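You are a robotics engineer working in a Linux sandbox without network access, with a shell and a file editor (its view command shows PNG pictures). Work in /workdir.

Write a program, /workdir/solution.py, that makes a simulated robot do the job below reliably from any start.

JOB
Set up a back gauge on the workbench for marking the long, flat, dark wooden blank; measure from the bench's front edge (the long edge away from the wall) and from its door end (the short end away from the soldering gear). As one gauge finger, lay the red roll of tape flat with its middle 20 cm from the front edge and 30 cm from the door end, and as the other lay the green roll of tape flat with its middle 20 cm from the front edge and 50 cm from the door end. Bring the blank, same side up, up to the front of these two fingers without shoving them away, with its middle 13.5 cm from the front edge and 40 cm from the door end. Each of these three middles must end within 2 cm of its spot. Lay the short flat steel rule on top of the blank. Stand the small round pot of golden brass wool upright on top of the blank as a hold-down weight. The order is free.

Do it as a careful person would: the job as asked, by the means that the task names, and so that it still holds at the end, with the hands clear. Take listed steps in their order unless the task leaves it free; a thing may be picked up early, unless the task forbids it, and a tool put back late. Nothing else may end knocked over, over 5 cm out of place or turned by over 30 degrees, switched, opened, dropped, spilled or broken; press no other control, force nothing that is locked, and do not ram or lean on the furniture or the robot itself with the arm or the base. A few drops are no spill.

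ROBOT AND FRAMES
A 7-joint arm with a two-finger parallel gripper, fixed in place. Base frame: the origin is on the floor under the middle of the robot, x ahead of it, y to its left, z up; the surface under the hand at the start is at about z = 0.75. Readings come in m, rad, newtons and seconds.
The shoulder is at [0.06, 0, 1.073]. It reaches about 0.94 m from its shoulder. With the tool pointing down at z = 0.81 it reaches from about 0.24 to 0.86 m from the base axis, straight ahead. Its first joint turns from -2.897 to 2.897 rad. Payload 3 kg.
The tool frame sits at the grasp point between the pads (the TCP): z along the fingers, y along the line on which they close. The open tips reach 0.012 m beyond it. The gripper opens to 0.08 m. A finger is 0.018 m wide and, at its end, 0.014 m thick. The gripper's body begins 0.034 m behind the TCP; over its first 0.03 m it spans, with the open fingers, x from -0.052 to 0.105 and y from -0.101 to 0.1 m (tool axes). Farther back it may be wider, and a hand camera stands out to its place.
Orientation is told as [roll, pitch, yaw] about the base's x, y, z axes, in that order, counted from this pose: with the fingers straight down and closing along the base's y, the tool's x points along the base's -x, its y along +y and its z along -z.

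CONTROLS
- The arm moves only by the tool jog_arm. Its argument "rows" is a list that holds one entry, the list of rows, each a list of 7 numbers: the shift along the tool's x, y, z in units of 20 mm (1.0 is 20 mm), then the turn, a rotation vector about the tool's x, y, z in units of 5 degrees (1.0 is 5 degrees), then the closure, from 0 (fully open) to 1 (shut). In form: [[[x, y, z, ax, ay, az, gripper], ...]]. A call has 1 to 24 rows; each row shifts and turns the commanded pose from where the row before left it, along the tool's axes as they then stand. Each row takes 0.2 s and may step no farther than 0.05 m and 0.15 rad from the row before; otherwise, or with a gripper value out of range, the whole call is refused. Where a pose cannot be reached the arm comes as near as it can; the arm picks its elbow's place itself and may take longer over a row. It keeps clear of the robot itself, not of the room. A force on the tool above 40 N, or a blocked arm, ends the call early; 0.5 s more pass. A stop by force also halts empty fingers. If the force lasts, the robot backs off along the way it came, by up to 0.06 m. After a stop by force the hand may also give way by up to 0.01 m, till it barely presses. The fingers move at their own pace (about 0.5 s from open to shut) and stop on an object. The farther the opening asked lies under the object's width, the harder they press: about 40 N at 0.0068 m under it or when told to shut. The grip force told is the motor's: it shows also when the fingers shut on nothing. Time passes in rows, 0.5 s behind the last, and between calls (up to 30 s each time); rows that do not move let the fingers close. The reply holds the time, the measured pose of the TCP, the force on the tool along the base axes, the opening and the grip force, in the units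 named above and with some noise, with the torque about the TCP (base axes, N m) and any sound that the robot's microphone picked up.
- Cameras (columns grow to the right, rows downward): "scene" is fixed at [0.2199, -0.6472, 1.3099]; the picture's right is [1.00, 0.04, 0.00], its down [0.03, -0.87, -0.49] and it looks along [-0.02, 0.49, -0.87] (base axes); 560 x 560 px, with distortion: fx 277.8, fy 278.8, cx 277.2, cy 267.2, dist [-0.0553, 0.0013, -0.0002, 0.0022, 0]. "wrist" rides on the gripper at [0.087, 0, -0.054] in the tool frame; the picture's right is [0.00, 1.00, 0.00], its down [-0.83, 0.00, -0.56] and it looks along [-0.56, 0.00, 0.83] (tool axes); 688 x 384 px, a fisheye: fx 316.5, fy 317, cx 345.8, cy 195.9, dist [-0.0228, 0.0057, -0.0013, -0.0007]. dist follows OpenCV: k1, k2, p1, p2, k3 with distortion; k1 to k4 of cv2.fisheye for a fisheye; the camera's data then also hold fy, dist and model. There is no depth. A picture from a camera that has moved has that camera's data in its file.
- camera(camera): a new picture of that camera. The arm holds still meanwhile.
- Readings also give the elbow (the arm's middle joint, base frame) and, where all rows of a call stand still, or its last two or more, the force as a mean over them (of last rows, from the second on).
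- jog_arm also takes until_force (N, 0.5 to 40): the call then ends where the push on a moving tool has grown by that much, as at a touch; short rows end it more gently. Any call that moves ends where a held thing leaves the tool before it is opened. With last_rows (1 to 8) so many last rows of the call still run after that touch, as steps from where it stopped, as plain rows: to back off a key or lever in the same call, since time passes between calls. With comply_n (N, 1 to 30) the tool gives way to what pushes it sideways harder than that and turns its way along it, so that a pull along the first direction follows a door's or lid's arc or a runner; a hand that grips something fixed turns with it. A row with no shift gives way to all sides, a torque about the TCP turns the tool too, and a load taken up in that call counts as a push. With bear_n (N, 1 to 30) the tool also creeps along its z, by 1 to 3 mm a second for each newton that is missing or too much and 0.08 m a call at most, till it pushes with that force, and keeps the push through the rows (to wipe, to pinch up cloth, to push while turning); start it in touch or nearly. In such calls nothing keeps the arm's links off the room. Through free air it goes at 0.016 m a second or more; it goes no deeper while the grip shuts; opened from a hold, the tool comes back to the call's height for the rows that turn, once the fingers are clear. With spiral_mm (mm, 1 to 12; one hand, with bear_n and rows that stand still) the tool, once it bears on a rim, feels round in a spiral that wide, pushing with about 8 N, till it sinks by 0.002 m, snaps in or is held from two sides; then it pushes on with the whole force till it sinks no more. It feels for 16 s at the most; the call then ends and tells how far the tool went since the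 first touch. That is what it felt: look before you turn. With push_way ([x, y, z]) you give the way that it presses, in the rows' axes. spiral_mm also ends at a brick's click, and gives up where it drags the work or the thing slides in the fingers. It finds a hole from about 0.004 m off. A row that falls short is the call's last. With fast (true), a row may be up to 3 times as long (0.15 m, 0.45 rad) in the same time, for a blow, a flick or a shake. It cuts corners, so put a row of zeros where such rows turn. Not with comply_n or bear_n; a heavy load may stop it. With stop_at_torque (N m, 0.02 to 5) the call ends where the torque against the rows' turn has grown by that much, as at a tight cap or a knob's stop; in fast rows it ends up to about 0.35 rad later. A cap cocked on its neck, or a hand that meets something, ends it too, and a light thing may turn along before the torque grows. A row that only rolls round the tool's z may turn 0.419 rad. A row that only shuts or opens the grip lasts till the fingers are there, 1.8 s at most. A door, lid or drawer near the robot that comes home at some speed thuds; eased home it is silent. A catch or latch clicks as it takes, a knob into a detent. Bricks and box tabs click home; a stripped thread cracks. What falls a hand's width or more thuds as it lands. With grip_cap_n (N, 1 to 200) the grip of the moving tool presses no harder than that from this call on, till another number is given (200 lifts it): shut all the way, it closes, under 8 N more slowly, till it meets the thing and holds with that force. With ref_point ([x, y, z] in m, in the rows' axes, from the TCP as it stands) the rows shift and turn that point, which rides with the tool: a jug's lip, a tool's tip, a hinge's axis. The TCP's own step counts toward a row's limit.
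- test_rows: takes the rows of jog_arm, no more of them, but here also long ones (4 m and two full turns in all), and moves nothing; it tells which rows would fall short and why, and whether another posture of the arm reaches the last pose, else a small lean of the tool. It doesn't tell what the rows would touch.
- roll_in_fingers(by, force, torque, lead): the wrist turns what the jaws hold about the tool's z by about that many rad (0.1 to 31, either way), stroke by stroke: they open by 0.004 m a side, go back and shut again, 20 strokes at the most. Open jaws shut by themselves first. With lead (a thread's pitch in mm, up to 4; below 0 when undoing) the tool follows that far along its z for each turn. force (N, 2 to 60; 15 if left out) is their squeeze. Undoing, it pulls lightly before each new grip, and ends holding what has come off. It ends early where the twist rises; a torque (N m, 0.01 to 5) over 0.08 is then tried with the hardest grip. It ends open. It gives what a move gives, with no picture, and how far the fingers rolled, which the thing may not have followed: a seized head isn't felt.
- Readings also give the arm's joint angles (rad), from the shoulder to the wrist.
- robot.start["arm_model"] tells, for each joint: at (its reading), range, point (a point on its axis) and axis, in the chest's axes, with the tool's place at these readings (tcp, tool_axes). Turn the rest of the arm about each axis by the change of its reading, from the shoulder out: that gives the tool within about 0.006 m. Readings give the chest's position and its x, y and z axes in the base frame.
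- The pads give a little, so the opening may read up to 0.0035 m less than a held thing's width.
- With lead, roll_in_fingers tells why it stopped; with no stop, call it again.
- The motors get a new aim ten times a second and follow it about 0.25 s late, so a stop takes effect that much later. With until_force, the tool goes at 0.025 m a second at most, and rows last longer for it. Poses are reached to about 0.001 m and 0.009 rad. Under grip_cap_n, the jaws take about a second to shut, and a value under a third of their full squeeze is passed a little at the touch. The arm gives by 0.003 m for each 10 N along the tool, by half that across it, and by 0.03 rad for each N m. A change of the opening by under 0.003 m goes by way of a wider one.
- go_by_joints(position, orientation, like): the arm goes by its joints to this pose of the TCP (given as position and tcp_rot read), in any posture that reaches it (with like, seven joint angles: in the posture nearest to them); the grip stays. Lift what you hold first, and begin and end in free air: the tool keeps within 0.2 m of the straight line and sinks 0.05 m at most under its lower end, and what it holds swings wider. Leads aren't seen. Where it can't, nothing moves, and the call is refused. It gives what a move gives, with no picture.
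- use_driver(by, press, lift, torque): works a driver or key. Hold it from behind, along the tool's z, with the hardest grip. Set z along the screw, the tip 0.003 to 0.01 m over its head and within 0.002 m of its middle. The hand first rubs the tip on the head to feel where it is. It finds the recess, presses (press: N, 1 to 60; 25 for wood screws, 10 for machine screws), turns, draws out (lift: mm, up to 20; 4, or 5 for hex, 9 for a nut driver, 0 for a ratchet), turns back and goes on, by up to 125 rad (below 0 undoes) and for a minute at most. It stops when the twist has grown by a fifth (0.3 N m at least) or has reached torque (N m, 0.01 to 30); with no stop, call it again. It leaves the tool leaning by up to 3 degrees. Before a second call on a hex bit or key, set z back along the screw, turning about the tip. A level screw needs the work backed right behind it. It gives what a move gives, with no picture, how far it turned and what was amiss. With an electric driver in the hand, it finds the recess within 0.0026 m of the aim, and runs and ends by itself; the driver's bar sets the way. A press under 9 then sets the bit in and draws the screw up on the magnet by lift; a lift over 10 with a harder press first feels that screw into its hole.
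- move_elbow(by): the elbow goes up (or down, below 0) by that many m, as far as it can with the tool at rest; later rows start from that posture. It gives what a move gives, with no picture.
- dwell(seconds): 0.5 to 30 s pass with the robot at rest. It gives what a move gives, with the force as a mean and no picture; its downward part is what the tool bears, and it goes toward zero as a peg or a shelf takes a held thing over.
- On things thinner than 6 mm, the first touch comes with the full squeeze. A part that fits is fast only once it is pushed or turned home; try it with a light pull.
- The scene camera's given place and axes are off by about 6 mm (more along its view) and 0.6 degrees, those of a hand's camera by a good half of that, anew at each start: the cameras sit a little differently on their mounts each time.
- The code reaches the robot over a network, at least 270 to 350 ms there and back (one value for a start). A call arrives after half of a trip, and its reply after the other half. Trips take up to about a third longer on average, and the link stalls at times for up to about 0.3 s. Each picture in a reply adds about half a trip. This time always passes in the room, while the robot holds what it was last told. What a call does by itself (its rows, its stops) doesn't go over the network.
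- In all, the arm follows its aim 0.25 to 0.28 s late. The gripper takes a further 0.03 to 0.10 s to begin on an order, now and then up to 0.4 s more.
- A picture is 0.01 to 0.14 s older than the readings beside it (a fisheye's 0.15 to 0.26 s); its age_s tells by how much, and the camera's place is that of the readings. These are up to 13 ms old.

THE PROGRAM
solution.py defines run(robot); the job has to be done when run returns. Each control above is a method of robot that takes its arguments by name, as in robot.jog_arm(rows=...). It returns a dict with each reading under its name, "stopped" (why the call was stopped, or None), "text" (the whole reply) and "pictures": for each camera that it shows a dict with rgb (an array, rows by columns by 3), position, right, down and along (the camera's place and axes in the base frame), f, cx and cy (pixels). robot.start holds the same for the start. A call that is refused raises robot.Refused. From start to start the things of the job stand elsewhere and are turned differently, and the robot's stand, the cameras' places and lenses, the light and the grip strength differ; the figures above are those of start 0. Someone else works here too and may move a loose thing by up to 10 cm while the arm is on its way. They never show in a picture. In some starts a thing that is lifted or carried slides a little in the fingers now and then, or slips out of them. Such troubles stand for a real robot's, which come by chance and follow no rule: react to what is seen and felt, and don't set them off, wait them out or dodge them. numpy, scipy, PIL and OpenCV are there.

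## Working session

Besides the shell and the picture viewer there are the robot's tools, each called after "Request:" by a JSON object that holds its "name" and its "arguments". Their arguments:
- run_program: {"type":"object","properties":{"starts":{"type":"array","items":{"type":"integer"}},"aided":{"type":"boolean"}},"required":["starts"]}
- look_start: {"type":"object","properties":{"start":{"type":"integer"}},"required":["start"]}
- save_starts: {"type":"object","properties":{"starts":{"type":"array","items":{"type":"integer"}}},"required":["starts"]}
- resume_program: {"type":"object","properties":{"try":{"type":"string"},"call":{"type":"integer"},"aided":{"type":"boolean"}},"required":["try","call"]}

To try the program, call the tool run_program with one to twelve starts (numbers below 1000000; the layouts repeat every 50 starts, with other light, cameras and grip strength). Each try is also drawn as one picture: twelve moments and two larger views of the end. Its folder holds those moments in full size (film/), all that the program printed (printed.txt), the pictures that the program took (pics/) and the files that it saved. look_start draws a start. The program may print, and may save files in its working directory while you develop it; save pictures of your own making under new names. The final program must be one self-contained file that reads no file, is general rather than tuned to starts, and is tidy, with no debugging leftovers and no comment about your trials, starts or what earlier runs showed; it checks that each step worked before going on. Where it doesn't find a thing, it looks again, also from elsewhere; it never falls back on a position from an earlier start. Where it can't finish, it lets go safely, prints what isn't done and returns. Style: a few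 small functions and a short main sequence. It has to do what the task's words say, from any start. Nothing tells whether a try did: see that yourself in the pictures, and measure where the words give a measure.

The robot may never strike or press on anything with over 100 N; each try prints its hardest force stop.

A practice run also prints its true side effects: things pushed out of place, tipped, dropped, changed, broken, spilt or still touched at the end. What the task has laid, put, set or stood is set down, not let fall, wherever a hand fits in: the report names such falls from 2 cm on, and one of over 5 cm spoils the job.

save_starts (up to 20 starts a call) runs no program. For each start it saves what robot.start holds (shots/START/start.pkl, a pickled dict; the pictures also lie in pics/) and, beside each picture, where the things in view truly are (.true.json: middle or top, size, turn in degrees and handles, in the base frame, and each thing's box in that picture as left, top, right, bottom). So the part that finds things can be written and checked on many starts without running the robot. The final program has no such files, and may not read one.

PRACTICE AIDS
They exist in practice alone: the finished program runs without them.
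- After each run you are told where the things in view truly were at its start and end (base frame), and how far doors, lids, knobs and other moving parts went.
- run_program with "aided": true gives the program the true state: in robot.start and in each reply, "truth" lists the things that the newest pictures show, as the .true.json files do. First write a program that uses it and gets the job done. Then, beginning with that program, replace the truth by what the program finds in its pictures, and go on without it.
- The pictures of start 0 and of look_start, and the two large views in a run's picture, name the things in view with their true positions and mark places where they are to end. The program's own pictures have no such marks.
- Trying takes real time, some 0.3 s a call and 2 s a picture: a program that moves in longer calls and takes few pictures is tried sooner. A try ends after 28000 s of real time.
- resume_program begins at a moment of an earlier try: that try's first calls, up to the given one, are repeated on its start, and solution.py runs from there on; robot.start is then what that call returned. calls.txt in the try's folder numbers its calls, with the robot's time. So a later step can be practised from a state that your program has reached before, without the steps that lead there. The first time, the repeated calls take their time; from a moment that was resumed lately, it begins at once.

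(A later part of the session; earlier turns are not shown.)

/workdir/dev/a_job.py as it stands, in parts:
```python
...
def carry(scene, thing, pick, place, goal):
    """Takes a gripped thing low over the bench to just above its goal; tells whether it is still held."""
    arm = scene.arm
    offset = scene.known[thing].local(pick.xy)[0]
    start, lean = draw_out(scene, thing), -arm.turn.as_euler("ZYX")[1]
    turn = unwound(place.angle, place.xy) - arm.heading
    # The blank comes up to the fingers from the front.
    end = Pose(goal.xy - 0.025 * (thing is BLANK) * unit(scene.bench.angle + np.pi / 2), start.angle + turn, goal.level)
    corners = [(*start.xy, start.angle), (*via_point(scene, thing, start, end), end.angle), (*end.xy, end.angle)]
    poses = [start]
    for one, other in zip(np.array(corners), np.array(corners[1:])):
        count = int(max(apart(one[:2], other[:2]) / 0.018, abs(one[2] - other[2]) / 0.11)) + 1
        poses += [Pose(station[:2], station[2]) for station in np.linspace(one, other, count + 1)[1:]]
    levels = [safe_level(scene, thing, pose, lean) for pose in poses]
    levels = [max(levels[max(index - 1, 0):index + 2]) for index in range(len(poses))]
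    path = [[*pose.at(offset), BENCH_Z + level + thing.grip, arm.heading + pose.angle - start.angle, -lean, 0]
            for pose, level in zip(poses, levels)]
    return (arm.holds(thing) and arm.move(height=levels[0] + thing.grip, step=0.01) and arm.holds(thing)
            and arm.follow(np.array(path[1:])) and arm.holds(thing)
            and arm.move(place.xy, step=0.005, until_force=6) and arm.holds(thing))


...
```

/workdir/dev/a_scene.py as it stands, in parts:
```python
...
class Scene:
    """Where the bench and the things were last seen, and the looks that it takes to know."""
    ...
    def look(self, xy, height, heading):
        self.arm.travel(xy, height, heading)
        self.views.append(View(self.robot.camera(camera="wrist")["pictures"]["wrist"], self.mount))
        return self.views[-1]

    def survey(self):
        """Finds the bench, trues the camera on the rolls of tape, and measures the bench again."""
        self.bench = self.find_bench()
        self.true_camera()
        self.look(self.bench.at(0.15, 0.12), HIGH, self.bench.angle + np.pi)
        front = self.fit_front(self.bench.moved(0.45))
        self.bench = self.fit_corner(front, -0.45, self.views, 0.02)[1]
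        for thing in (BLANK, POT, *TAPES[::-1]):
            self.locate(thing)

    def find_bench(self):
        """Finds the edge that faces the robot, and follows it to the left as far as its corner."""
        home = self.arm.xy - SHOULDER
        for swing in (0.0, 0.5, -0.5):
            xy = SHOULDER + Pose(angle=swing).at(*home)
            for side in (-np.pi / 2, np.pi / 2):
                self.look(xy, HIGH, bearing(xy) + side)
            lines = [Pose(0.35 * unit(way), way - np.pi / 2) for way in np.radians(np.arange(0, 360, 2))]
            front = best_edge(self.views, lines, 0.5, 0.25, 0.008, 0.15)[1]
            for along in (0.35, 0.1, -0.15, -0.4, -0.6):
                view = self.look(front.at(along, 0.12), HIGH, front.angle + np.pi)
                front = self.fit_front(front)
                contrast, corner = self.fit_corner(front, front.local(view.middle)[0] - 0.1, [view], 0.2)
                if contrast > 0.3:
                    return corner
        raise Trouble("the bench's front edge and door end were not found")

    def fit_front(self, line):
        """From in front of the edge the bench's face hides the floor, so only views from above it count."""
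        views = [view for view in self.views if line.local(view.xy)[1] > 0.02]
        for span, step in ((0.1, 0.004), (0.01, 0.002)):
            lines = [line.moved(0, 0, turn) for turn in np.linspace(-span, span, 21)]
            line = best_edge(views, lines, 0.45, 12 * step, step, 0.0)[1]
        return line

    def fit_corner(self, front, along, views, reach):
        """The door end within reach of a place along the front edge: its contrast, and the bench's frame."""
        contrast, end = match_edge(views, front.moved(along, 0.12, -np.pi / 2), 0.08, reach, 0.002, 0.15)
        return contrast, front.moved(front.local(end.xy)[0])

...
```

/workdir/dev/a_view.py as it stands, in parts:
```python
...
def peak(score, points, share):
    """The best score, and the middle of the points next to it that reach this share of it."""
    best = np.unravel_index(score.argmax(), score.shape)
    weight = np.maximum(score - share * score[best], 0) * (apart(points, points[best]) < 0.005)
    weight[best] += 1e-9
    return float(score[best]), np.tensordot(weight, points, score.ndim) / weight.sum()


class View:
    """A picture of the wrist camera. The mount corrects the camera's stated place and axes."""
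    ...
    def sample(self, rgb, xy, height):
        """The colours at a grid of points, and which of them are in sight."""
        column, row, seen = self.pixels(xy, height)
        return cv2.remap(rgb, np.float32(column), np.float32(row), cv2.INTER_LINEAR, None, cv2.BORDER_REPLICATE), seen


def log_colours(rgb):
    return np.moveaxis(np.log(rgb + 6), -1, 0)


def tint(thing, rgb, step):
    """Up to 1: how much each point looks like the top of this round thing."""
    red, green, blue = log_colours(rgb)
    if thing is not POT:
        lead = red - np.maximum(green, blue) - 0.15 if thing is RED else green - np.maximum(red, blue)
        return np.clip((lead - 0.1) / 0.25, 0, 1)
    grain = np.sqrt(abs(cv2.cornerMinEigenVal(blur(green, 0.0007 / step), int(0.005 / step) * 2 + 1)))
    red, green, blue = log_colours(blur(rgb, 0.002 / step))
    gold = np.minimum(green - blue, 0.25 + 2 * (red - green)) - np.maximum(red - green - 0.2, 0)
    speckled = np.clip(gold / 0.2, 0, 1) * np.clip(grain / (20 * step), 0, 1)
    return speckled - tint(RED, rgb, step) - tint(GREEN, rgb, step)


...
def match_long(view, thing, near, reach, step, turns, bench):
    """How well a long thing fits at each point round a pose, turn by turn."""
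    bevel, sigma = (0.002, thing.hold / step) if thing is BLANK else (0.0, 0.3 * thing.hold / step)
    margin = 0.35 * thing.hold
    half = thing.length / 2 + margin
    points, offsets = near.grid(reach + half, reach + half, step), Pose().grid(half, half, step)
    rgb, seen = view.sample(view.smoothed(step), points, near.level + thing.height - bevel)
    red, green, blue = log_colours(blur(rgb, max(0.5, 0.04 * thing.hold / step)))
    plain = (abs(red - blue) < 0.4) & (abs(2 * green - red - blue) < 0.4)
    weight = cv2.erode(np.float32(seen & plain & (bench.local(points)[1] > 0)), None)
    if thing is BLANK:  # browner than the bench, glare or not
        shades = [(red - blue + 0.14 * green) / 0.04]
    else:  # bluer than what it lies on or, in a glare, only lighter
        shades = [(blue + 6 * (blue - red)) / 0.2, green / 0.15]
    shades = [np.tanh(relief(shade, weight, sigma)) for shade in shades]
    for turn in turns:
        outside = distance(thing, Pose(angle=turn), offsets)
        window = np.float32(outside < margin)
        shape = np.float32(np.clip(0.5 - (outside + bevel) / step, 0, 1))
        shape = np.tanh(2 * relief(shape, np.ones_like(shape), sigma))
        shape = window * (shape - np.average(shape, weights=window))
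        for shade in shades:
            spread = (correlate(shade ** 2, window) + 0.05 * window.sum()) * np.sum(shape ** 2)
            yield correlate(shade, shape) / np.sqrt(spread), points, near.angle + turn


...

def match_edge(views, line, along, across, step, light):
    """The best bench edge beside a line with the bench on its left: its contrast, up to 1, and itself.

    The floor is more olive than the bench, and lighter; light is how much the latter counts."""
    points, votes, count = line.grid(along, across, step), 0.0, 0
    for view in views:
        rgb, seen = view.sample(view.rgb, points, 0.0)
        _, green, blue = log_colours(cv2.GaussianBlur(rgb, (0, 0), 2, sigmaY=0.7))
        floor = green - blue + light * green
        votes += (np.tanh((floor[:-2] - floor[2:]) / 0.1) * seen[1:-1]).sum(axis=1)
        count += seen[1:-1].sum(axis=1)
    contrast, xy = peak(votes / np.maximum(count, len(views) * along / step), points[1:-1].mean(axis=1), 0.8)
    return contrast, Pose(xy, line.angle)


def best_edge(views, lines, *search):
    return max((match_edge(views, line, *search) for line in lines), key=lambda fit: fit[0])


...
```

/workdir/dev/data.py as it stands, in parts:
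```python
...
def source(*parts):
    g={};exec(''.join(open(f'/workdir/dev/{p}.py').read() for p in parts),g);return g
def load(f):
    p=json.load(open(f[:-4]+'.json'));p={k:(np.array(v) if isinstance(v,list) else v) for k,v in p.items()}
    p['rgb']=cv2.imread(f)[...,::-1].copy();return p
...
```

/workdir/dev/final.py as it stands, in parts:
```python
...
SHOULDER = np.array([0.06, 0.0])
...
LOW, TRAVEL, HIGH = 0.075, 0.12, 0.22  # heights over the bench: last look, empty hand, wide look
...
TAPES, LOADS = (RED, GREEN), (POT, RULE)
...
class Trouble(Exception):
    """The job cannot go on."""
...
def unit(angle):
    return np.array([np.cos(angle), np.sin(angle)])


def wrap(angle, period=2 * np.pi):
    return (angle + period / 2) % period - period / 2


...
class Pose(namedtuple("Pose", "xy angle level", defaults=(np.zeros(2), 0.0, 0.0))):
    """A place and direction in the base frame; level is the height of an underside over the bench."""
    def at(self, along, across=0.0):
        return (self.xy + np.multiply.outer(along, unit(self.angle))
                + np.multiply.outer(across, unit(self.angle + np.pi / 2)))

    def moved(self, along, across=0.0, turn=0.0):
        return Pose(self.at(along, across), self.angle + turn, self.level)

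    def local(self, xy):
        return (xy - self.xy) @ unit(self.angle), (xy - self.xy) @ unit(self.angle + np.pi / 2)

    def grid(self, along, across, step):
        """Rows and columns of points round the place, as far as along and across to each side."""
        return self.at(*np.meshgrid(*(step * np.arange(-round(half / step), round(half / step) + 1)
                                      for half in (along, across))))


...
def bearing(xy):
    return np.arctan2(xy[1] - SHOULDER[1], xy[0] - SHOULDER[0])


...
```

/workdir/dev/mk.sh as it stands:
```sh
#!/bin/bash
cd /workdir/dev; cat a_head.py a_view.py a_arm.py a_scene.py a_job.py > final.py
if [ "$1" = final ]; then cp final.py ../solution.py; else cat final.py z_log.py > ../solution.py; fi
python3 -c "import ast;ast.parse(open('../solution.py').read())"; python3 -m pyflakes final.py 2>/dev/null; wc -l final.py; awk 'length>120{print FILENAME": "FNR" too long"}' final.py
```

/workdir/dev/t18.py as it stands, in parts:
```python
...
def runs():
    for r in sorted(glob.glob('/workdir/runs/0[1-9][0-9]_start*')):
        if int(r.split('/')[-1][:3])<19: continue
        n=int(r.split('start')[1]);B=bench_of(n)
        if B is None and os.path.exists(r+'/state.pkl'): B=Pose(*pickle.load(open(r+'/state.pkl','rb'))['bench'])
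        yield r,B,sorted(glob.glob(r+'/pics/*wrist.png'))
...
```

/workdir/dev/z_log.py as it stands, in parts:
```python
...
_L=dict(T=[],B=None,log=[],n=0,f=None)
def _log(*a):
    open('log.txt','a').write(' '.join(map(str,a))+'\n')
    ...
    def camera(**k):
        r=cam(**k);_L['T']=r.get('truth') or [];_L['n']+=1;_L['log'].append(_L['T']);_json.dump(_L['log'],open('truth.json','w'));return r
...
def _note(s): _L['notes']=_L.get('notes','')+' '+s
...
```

```bash
cd /workdir/dev && cp a_view.py a_view.bak && cp a_scene.py a_scene.bak && python3 - <<'EOF'
s=open('a_view.py').read()
i=s.index('def match_edge');j=s.index('def best_edge')
s=s[:i]+'''def match_edge(views, line, along, across, step):
    """The best bench edge beside a line with the bench on its left: its contrast, up to 1, and itself.

    The floor, near the edge and farther off, is more olive than the bench and hardly darker."""
    depths = (1, 2, 4)
    points, votes, count = line.grid(along, across + max(depths) * step, step), 0.0, 0
    rows = np.arange(max(depths), len(points) - max(depths))
    for view in views:
        rgb, seen = view.sample(view.rgb, points, 0.0)
        red, green, blue = log_colours(cv2.GaussianBlur(rgb, (0, 0), 2, sigmaY=0.7))
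        olive, dull = 1.5 * green - 0.5 * red - blue, cv2.erode(plain(red, green, blue), None, iterations=2)
        for floor, bench in ((rows - depth, rows + depth) for depth in depths):
            lead = olive[floor] - olive[bench] + 0.15 * np.minimum(green[floor] - green[bench], 0.2)
            both = seen[floor] & seen[bench]
            votes += np.sum(np.tanh(lead / 0.1) * both * dull[floor] * dull[bench], axis=1)
            count += both.sum(axis=1)
    enough = len(depths) * len(views) * along / step
    contrast, xy = peak(votes / np.maximum(count, enough), points[rows].mean(axis=1), 0.8)
    return contrast, Pose(xy, line.angle)


'''+s[j:]
s=s.replace('''def tint(thing''','''def plain(red, green, blue):
    """1 where the colour is near grey, else 0."""
    return np.float32((abs(red - blue) < 0.4) & (abs(2 * green - red - blue) < 0.4))


def tint(thing''')
s=s.replace('''    plain = (abs(red - blue) < 0.4) & (abs(2 * green - red - blue) < 0.4)
    weight = cv2.erode(np.float32(seen & plain & (bench.local(points)[1] > 0)), None)
''','''    weight = cv2.erode(plain(red, green, blue) * (seen & (bench.local(points)[1] > 0)), None)
''')
open('a_view.py','w').write(s)
s=open('a_scene.py').read()
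old=s[s.index('        home = self.arm.xy - SHOULDER'):s.index('        raise Trouble("the bench\'s front')]
new='''        home = bearing(self.arm.xy)
        for side in (np.pi, np.pi / 2, -np.pi / 2):
            for way in home + np.array([-0.5, 0.0, 0.5]):
                self.look(SHOULDER + 0.44 * unit(way), HIGH, way + side)
            lines = [Pose(0.35 * unit(way), way - np.pi / 2) for way in np.radians(np.arange(0, 360, 2))]
            front = best_edge(self.views, lines, 0.7, 0.25, 0.008)[1]
            for along in (0.35, 0.1, -0.15, -0.4, -0.6):
                view = self.look(front.at(along, 0.12), HIGH, front.angle + np.pi)
                front = self.fit_front(front)
                contrast, corner = self.fit_corner(front, front.local(view.middle)[0] - 0.1, [view], 0.2, 0.004)
                if contrast > 0.45:
                    return corner
'''
s=s.replace(old,new)
s=s.replace("line = best_edge(views, lines, 0.45, 12 * step, step, 0.0)[1]","line = best_edge(views, lines, 0.45, 12 * step, step)[1]")
s=s.replace("def fit_corner(self, front, along, views, reach):","def fit_corner(self, front, along, views, reach, step):").replace("0.08, reach, 0.002, 0.15)","0.08, reach, step)")
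s=s.replace("self.fit_corner(front, -0.45, self.views, 0.02)[1]","self.fit_corner(front, -0.45, self.views, 0.02, 0.002)[1]")
open('a_scene.py','w').write(s)
EOF
cat > t24.py <<'EOF'
from t18 import *
from multiprocessing import Pool
G=source('a_head','a_view','a_arm','a_scene');globals().update(G)
def one(a):
    r,B,F=a;B=Pose(*B)
    if not os.path.exists(r+'/state.pkl'): return r
    S=pickle.load(open(r+'/state.pkl','rb'));L=open(r+'/log.txt').read().split('\n')
    i=max(k for k,l in enumerate(L) if l.startswith('mount'));n=max(int(l.split()[1]) for l in L[:i] if l.startswith('  see'))+2
    sc=Scene.__new__(Scene);sc.views=[View(load(f),S['mount']) for f in F[:n]]
    front=sc.fit_front(B.moved(0.45,0.006,0.015));c,b=sc.fit_corner(front,-0.445,sc.views,0.02,0.002)
    e=lambda b:np.round([1000*np.array(B.moved(*t.spot).local(b.at(*t.spot))) for t in TAPES],1).ravel()[[0,1,3]]
    T=[];Fa=[]
    for k,v in enumerate(sc.views):
        if v.range<0.27 or abs(wrap(np.arctan2(*v.picture['along'][1::-1])-B.angle-np.pi))>0.2: continue
        u=B.local(v.middle)[0]-0.1;s,p=sc.fit_corner(B,u,[v],0.2,0.004)
        (T if abs(B.local(p.xy)[0])<0.02 else Fa).append(round(s,2))
    return '%s old %s new %s c %.2f true %s false %s'%(r[-11:],e(Pose(*S['bench'])),e(b),c,T,max(Fa))
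if __name__=='__main__':
    with Pool(2) as P:
        for l in P.imap(one,[(r,tuple(B),F) for r,B,F in runs()]): print(l,flush=True)
EOF
time python3 t24.py
```

```text
/019_start0 old [-2.9  2.3  2.7] new [-3.1  2.1  2.9] c 0.31 true [0.79, 0.73, 0.8, 0.73] false 0.25
019_start22 old [0.7 2.7 1.2] new [ 1.6  2.  -0.8] c 0.19 true [0.62, 0.79, 0.61] false 0.21
/019_start8 old [1.1 4.3 4.6] new [1.8 4.6 5.4] c 0.20 true [0.6, 0.79, 0.62] false 0.24
/020_start1 old [-3.7  1.1  1.3] new [-3.9  1.4  2.2] c 0.22 true [0.6, 0.8, 0.64] false 0.17
020_start18 old [-2.4  2.9  3.4] new [-2.6  2.7  3.7] c 0.25 true [0.72, 0.81, 0.71] false 0.2
020_start20 old [-1.6  2.7  3.2] new [-1.8  3.1  4.7] c 0.31 true [0.68, 0.79, 0.72] false 0.2
020_start21 old [-1.8  3.1  3.4] new [-1.6  3.3  3.3] c 0.22 true [0.65, 0.78, 0.62] false 0.21
020_start24 old [-3.8  1.7  2.6] new [-3.2  1.8  2.6] c 0.24 true [0.69, 0.8, 0.6] false 0.2
/020_start6 old [-3.2  0.2  0.8] new [ -6.6 -15.2  -5. ] c 0.24 true [0.65, 0.82, 0.61] false 0.23
021_start10 old [4.7 7.2 7.7] new [4.5 7.9 9.5] c 0.16 true [0.63, 0.81, 0.61] false 0.18
021_start15 old [-2.   2.5  3.3] new [-2.3  2.2  3.4] c 0.27 true [0.64, 0.81, 0.67] false 0.2
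/021_start2 old [-1.8  2.8  2.6] new [-1.5  2.6  3. ] c 0.24 true [0.64, 0.81, 0.6] false 0.24
021_start22 old [ 2.1  1.9 -1.4] new [ 1.7  2.3 -0.3] c 0.20 true [0.63, 0.8, 0.61] false 0.19
/021_start3 old [-3.1  1.   1.9] new [-3.1  1.5  2.5] c 0.25 true [0.65, 0.82, 0.76] false 0.19
/021_start8 old [1.5 3.  3.5] new [1.2 2.9 4.5] c 0.19 true [0.6, 0.79, 0.61] false 0.23
022_start11 old [-2.2  1.6  1.7] new [-2.7  1.6  2.6] c 0.24 true [0.65, 0.79, 0.68] false 0.15
022_start12 old [-2.4  1.   1.6] new [-2.8  1.1  2.5] c 0.25 true [0.68, 0.8, 0.7] false 0.22
022_start13 old [-2.   2.4  3.1] new [-1.9  3.1  3.7] c 0.23 true [0.67, 0.8, 0.64] false 0.23
/022_start5 old [-5.1  0.2  1.1] new [-5.1  0.9  1.5] c 0.23 true [0.68, 0.79, 0.67] false 0.24
/022_start7 old [-1.5  2.2  2.7] new [-1.6  2.7  3.5] c 0.21 true [0.6, 0.77, 0.59] false 0.2
/022_start9 old [-0.7  2.7  3. ] new [-0.4  3.2  3.4] c 0.23 true [0.66, 0.8, 0.69] false 0.19
023_start14 old [-2.7  1.   1.5] new [-3.   1.   2.2] c 0.22 true [0.57, 0.79, 0.54] false 0.25
023_start16 old [-2.3  1.4  1.5] new [-2.8  1.9  3.3] c 0.40 true [0.64, 0.78, 0.62] false 0.2
/workdir/runs/023_start17
023_start19 old [-3.5  1.9  2.8] new [-3.5  2.3  3.5] c 0.23 true [0.64, 0.83, 0.68] false 0.19
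023_start26 old [-3.1  2.4  2.9] new [-3.3  2.2  3.4] c 0.24 true [0.69, 0.83, 0.7] false 0.22
023_start27 old [-3.1  0.8  1.2] new [-3.1  1.2  2. ] c 0.22 true [0.64, 0.79, 0.63] false 0.17
023_start28 old [-0.7  2.2  2.1] new [-0.9  2.6  2.8] c 0.26 true [0.8, 0.81, 0.7] false 0.22
023_start29 old [-3.3  1.   1.6] new [-3.3  1.5  2.5] c 0.23 true [0.62, 0.78, 0.62] false 0.23
real	0m12.082s
user	0m22.710s
sys	0m0.634s
```

```bash
cd /workdir/dev && python3 - <<'EOF'
s=open('a_view.py').read()
s=s.replace("def match_edge(views, line, along, across, step):","def match_edge(views, line, along, across, step, light=0.0):")
s=s.replace('''    The floor, near the edge and farther off, is more olive than the bench and hardly darker."""''','''    The floor is more olive than the bench, and no darker unless the bench glares; light is how much that counts."""''')
s=s.replace("+ 0.15 * np.minimum(green[floor]","+ light * np.minimum(green[floor]")
open('a_view.py','w').write(s)
s=open('a_scene.py').read()
s=s.replace("0.7, 0.25, 0.008)[1]","0.7, 0.25, 0.008, 0.15)[1]").replace("contrast > 0.45","contrast > 0.42")
open('a_scene.py','w').write(s)
EOF
python3 t24.py | cut -c1-130
```

```text
/019_start0 old [-2.9  2.3  2.7] new [-3.3  2.3  2.5] c 0.29 true [0.73, 0.71, 0.72, 0.8] false 0.14
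019_start22 old [0.7 2.7 1.2] new [ 1.1  2.5 -1.1] c 0.20 true [0.67, 0.72, 0.77] false 0.2
/019_start8 old [1.1 4.3 4.6] new [1.5 4.9 4.9] c 0.20 true [0.62, 0.7, 0.74] false 0.16
/020_start1 old [-3.7  1.1  1.3] new [-3.5  1.3  1.5] c 0.22 true [0.67, 0.72, 0.74] false 0.16
020_start18 old [-2.4  2.9  3.4] new [-2.2  2.7  3.3] c 0.23 true [0.68, 0.71, 0.78] false 0.16
020_start20 old [-1.6  2.7  3.2] new [-1.5  3.   3.4] c 0.28 true [0.65, 0.68, 0.76] false 0.15
020_start21 old [-1.8  3.1  3.4] new [-1.7  3.7  3.5] c 0.22 true [0.64, 0.7, 0.73] false 0.16
020_start24 old [-3.8  1.7  2.6] new [-3.2  2.   2.6] c 0.23 true [0.68, 0.74, 0.69] false 0.19
/020_start6 old [-3.2  0.2  0.8] new [-2.8  0.4  0.8] c 0.23 true [0.7, 0.71, 0.73] false 0.18
021_start10 old [4.7 7.2 7.7] new [4.4 7.9 8.1] c 0.17 true [0.68, 0.73, 0.74] false 0.16
021_start15 old [-2.   2.5  3.3] new [-2.4  2.5  3.1] c 0.27 true [0.64, 0.72, 0.76] false 0.21
/021_start2 old [-1.8  2.8  2.6] new [-1.3  3.1  2.9] c 0.28 true [0.68, 0.74, 0.78] false 0.21
021_start22 old [ 2.1  1.9 -1.4] new [ 1.1  2.2 -0.4] c 0.20 true [0.67, 0.73, 0.77] false 0.19
/021_start3 old [-3.1  1.   1.9] new [-2.8  1.6  2.2] c 0.23 true [0.67, 0.72, 0.77] false 0.14
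/021_start8 old [1.5 3.  3.5] new [1.6 3.7 3.9] c 0.18 true [0.61, 0.69, 0.75] false 0.17
022_start11 old [-2.2  1.6  1.7] new [-2.3  1.8  2. ] c 0.22 true [0.67, 0.71, 0.78] false 0.17
022_start12 old [-2.4  1.   1.6] new [-2.4  1.2  1.6] c 0.22 true [0.65, 0.69, 0.75] false 0.2
022_start13 old [-2.   2.4  3.1] new [-2.2  2.9  3.3] c 0.22 true [0.68, 0.7, 0.76] false 0.16
/022_start5 old [-5.1  0.2  1.1] new [-5.1  0.8  1.4] c 0.21 true [0.68, 0.71, 0.74] false 0.19
/022_start7 old [-1.5  2.2  2.7] new [-1.5  2.5  2.9] c 0.21 true [0.64, 0.69, 0.75] false 0.18
/022_start9 old [-0.7  2.7  3. ] new [-0.6  3.3  3.5] c 0.22 true [0.65, 0.71, 0.78] false 0.14
023_start14 old [-2.7  1.   1.5] new [-2.4  0.9  1.5] c 0.23 true [0.61, 0.72, 0.73] false 0.15
023_start16 old [-2.3  1.4  1.5] new [-2.3  1.6  2.2] c 0.41 true [0.67, 0.7, 0.75] false 0.16
/workdir/runs/023_start17
023_start19 old [-3.5  1.9  2.8] new [-3.2  2.4  2.8] c 0.23 true [0.69, 0.76, 0.75] false 0.18
023_start26 old [-3.1  2.4  2.9] new [-2.8  2.6  3. ] c 0.23 true [0.69, 0.74, 0.77] false 0.19
023_start27 old [-3.1  0.8  1.2] new [-2.8  1.2  1.4] c 0.22 true [0.66, 0.73, 0.78] false 0.19
023_start28 old [-0.7  2.2  2.1] new [-0.9  2.7  2.5] c 0.23 true [0.7, 0.71, 0.76] false 0.15
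023_start29 old [-3.3  1.   1.6] new [-3.2  1.5  1.9] c 0.24 true [0.66, 0.72, 0.75] false 0.16
```

```bash
cd /workdir/runs; for r in 02*_start*; do grep -A2 "^CARRY" $r/log.txt | awk -v r=$r '/^CARRY/{c=$2; for(i=1;i<=NF;i++) if($i=="h") h=$(i+1); ok=$0~/True/; next} /short/{ if (c!="") {d=h-$NF; if (d<0.009||!ok) print r,c,ok,h,$NF; c=""}}'; done; grep -n "" 023_start29/calls.txt | sed -n '75,112p' | cut -d: -f2 | tr '\n' ';'; ls 023_start29/film; python3 - <<'EOF'
import json
T=json.load(open('/workdir/runs/023_start29/truth.json'))
for k in (26,27,28,29,30,32,35):
    print(k+1,[(t['name'][:6],[round(x,4) for x in t['centre']],t['yaw'],t['tilt']) for t in T[k] if t['name'] in('dark timber offcut','insulating tape')])
EOF
```

```text
020_start18 green 1 0.0285 0.0273
020_start20 green 1 0.0282 0.0284
020_start21 red 1 0.0288 0.0285
020_start21 green 1 0.0286 0.0274
021_start15 green 1 0.0280 0.0273
021_start22 red 1 0.0281 0.0280
021_start22 green 1 0.0283 0.0287
021_start8 blank 1 0.0272 0.0275
022_start5 red 1 0.0279 0.0278
022_start9 pot 1 0.0562 0.0473
023_start16 green 1 0.0282 0.0287
023_start29 green 1 0.0279 0.0279
023_start29 blank 0 0.0280 0.0280
023_start29 blank 0 0.0278 0.0277
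023_start29 rule 0 0.0403 0.0402
75 139.7 s jog_arm;76 140.8 s jog_arm;77 142.1 s jog_arm;78 144.0 s jog_arm;79 145.1 s jog_arm;80 146.5 s go_by_joints;81 146.9 s camera;82 149.5 s go_by_joints;83 150.8 s jog_arm;84 151.2 s camera;85 153.3 s jog_arm;86 156.8 s jog_arm;87 157.9 s jog_arm;88 160.8 s jog_arm;89 162.6 s jog_arm;90 164.0 s jog_arm;91 169.7 s jog_arm;92 171.0 s jog_arm;93 172.3 s jog_arm;94 173.6 s jog_arm;95 174.8 s jog_arm;96 176.0 s jog_arm;97 177.9 s jog_arm;98 179.2 s jog_arm;99 182.2 s go_by_joints;100 182.6 s camera;101 184.6 s go_by_joints;102 184.9 s camera;103 186.9 s go_by_joints;104 188.3 s jog_arm;105 188.6 s camera;106 190.8 s jog_arm;107 194.3 s jog_arm;108 195.4 s jog_arm;109 198.3 s jog_arm;110 200.1 s jog_arm;111 201.4 s jog_arm;112 203.3 s jog_arm;00_0s.png
01_28s.png
02_46s.png
03_79s.png
04_96s.png
05_121s.png
06_145s.png
07_182s.png
08_218s.png
09_274s.png
10_322s.png
11_397s.png
27 [('insula', [0.542, 0.403, 0.759], -89.0, 0), ('insula', [0.67, 0.32, 0.759], -90.0, 0), ('dark t', [0.458, -0.164, 0.765], -90.0, 0)]
28 [('insula', [0.542, 0.403, 0.759], -89.0, 0), ('insula', [0.543, 0.206, 0.759], -91.0, 0), ('dark t', [0.458, -0.164, 0.765], -90.0, 0)]
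29 [('insula', [0.542, 0.403, 0.759], -89.0, 0), ('insula', [0.543, 0.206, 0.759], -91.0, 0), ('dark t', [0.458, -0.164, 0.765], -90.0, 0)]
30 [('insula', [0.542, 0.403, 0.759], -89.0, 0), ('insula', [0.543, 0.206, 0.759], -91.0, 0), ('dark t', [0.455, 0.279, 0.765], -88.0, 0)]
31 [('insula', [0.542, 0.403, 0.759], -89.0, 0), ('insula', [0.543, 0.206, 0.759], -91.0, 0), ('dark t', [0.455, 0.279, 0.765], -88.0, 0)]
33 [('insula', [0.542, 0.403, 0.759], -89.0, 0), ('insula', [0.543, 0.206, 0.759], -91.0, 0), ('dark t', [0.456, 0.293, 0.765], -88.0, 0)]
36 [('insula', [0.542, 0.403, 0.759], -89.0, 0), ('insula', [0.543, 0.206, 0.759], -91.0, 0), ('dark t', [0.481, 0.301, 0.765], -88.0, 0)]
```

View /workdir/runs/023_start29/film.png

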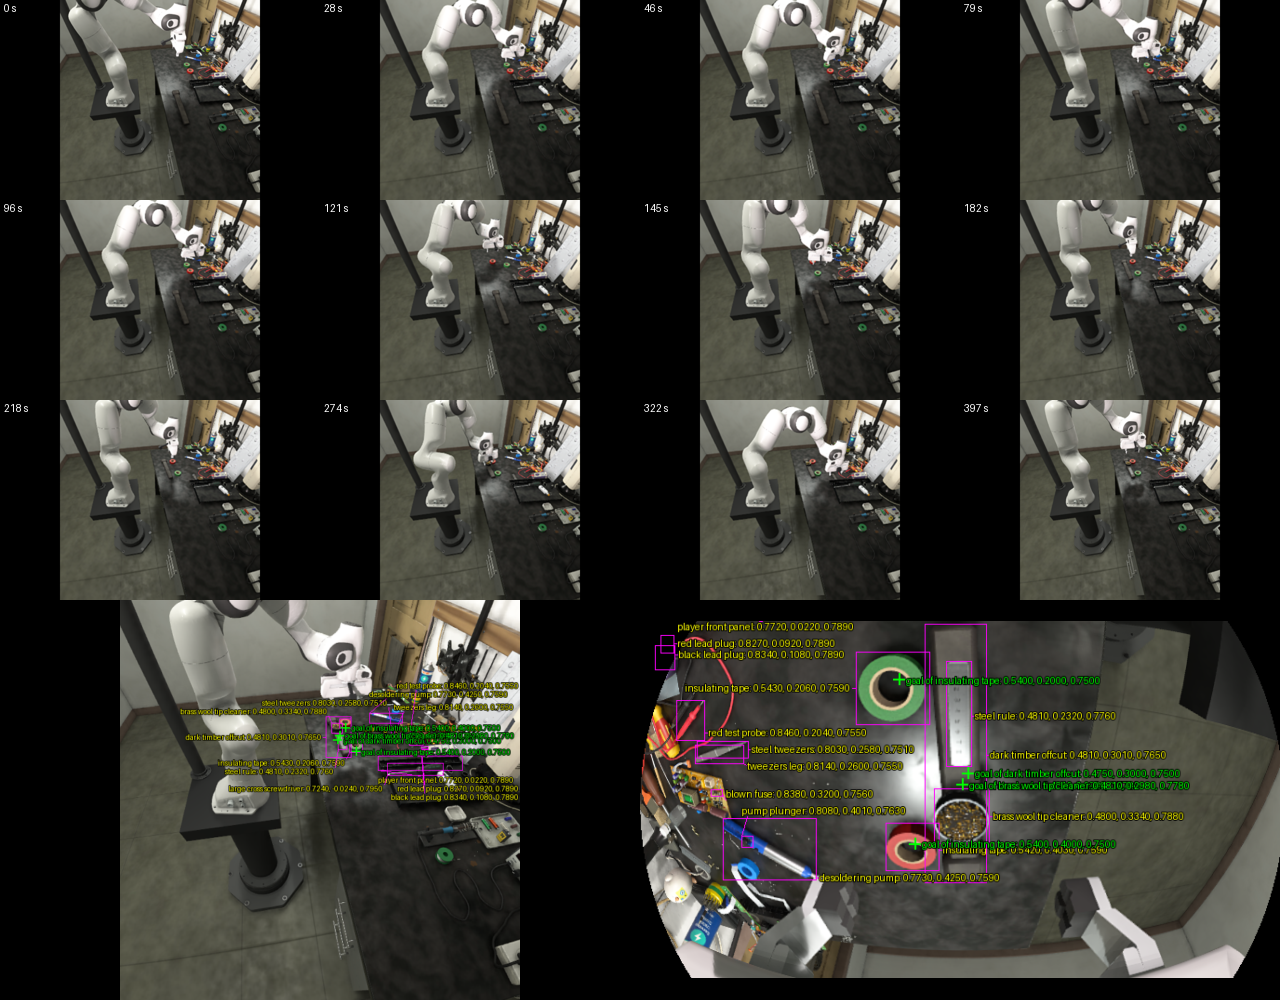

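```bash
cd /workdir; sed -n '70,76p' runs/023_start29/calls.txt; cat > solution.py <<'EOF'
import numpy as np
def show(tag,r):
    print(tag,np.round(r['position'],4),r['wrist_force'],r['finger_gap'],r['stopped'] and r['stopped'][:30])
def truth(robot):
    r=robot.camera(camera='wrist')
    print([(t['name'][:8],t['centre'],t['tilt'],t['foot_top_z']) for t in r['truth'] if t['name'] in('insulating tape','dark timber offcut')])
def run(robot):
    show('start',robot.start)
    for k in range(3):
        r=robot.jog_arm(rows=[[[0,0,0.1,0,0,0,1]]*9],until_force=4);show('down',r);truth(robot)
        if k==0: print(r['text'][:900])
EOF
```

```text
70 131.7 s jog_arm
71 133.0 s jog_arm
72 134.3 s jog_arm
73 137.2 s jog_arm
74 138.3 s jog_arm
75 139.7 s jog_arm
76 140.8 s jog_arm
```

Request:
{"name": "resume_program", "arguments": {"try": "023_start29", "call": 74, "aided": true}}

```text
start 29: the program ran to its end; ended at 138 s after 6 calls; force stops 0; side effects: insulating tape is still touched; picture: runs/024_start29/film.png
truly, at the start (base frame, m): insulating tape middle [0.67, 0.22, 0.759], turned -90.0 degrees; workbench front top [0.47, 0.18, 0.75], turned -90.0 degrees; insulating tape middle [0.67, 0.32, 0.759], turned -90.0 degrees; dark timber offcut middle [0.458, -0.164, 0.765], turned -90.0 degrees; steel rule middle [0.69, 0.13, 0.751], turned -90.0 degrees; brass wool tip cleaner middle [0.72, 0.095, 0.764], turned -175.0 degrees; player front panel middle [0.772, 0.022, 0.789], turned -5.0 degrees; large cross screwdriver middle [0.724, -0.024, 0.795], turned -178.0 degrees; red lead plug middle [0.827, 0.092, 0.789], turned -113.0 degrees; black lead plug middle [0.834, 0.108, 0.789], turned -113.0 degrees
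truly, at the end (base frame, m): insulating tape middle [0.542, 0.404, 0.759], turned -90.0 degrees; workbench front top [0.47, 0.18, 0.75], turned -90.0 degrees; insulating tape middle [0.543, 0.207, 0.76], turned -91.0 degrees; dark timber offcut middle [0.458, -0.164, 0.765], turned -90.0 degrees; steel rule middle [0.69, 0.13, 0.751], turned -90.0 degrees; brass wool tip cleaner middle [0.72, 0.095, 0.764], turned -175.0 degrees; tweezers leg middle [0.814, 0.26, 0.755], turned to -0.0 degrees (shut 0.0, open 4.0); steel tweezers middle [0.803, 0.258, 0.751], turned -173.0 degrees; player front panel middle [0.772, 0.022, 0.789], turned -5.0 degrees; red lead plug middle [0.827, 0.092, 0.789], turned -113.0 degrees; black lead plug middle [0.834, 0.108, 0.789], turned -113.0 degrees; red test probe middle [0.846, 0.204, 0.755], turned -155.0 degrees; desoldering pump middle [0.773, 0.425, 0.759], turned -35.0 degrees; black test probe middle [0.852, 0.185, 0.755], turned -155.0 degrees; red test lead middle [0.866, 0.195, 0.763]; large cross screwdriver middle [0.724, -0.024, 0.795], turned -178.0 degrees
truly, parts that move: tweezers leg turns from 0 (shut) to 4 (open) degrees: -0 at the start, -0 to -0 on the way, -0 at the end; meter dial turns from 0 (shut) to 180 (open) degrees: 90 at the start, 90 to 90 on the way, 90 at the end; narrow ribbon cable turns from -12 (shut) to 80 (open) degrees: 2 at the start, 2 to 2 on the way, 2 at the end; wide ribbon cable turns from -12 (shut) to 80 (open) degrees: -0 at the start, -0 to -0 on the way, -0 at the end
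start [0.541  0.2039 0.777 ] [0.1, 0.7, -0.8] 0.0588 None
down [0.5413 0.2032 0.777 ] [0.3, -0.8, 1.0] 0.0588 stopped in row 3: the force on
[('insulati', [0.542, 0.404, 0.759], 0, [0.75, 0.769]), ('insulati', [0.542, 0.206, 0.76], 0, [0.75, 0.769]), ('dark tim', [0.458, -0.164, 0.765], 0, [0.75, 0.78])]
time: 133.3
position: [0.5413, 0.2032, 0.777]
tcp_rot: [0.002, 0.0, 1.307]
wrist_force: [0.3, -0.8, 1.0]
ft_torque: [-0.03, -0.04, -0.03]
finger_gap: 0.0588
finger_force: 32.4
joint angles: [0.443, 0.489, -0.037, 2.29, 0.049, 0.367, -0.942]
elbow: [0.2654, 0.092, 1.3148]
joints allow a turn about the tool's z of: [3.665, -3.491]
chest position: [0.0, -0.0, 1.0729]
chest axes: [[1.0, 0.0, 0.0], [0.0, 1.0, 0.0], [0.0, 0.0, 1.0]]
stopped in row 3: the force on the tool changed by as much as was asked; the commanded pose now lies on the row's line, as far along as the tool got
down [0.5414 0.2034 0.777 ] [0.0, -0.3, 1.0] 0.0588 stopped in row 3: the force on
[('insulati', [0.542, 0.404, 0.759], 0, [0.75, 0.769]), ('insulati', [0.542, 0.207, 0.76], 0, [0.75, 0.769]), ('dark tim', [0.458, -0.164, 0.765], 0, [0.75, 0.78])]
down [0.5416 0.2034 0.777 ] [0.4, -0.5, 1.3] 0.0588 stopped in row 2: the force on
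[('insulati', [0.542, 0.404, 0.759], 0, [0.75, 0.769]), ('insulati', [0.543, 0.207, 0.76], 0, [0.75, 0.769]), ('dark tim', [0.458, -0.164, 0.765], 0, [0.75, 0.78])]
```

```bash
cd /workdir/dev && sed -i 's/step=0.005, until_force=6)/step=0.005, until_force=15)/' a_job.py && python3 - <<'EOF'
s=open('z_log.py').read()
s+='''_be=best_edge
def best_edge(views,lines,*a):
    r=_be(views,lines,*a);B=_L['B']
    if len(lines)>100:
        alt=_be(views,[l for l in lines if abs(wrap(l.angle-r[1].angle))>0.35],*a)[0]
        _log('front %.2f alt %.2f'%(r[0],alt),B and '%.3f %.1f'%(B.local(r[1].xy)[1],np.degrees(wrap(r[1].angle-B.angle))));_note('front%.2f/%.2f'%(r[0],alt))
    return r
'''
open('z_log.py','w').write(s)
EOF
./mk.sh
```

```text
807 final.py
```

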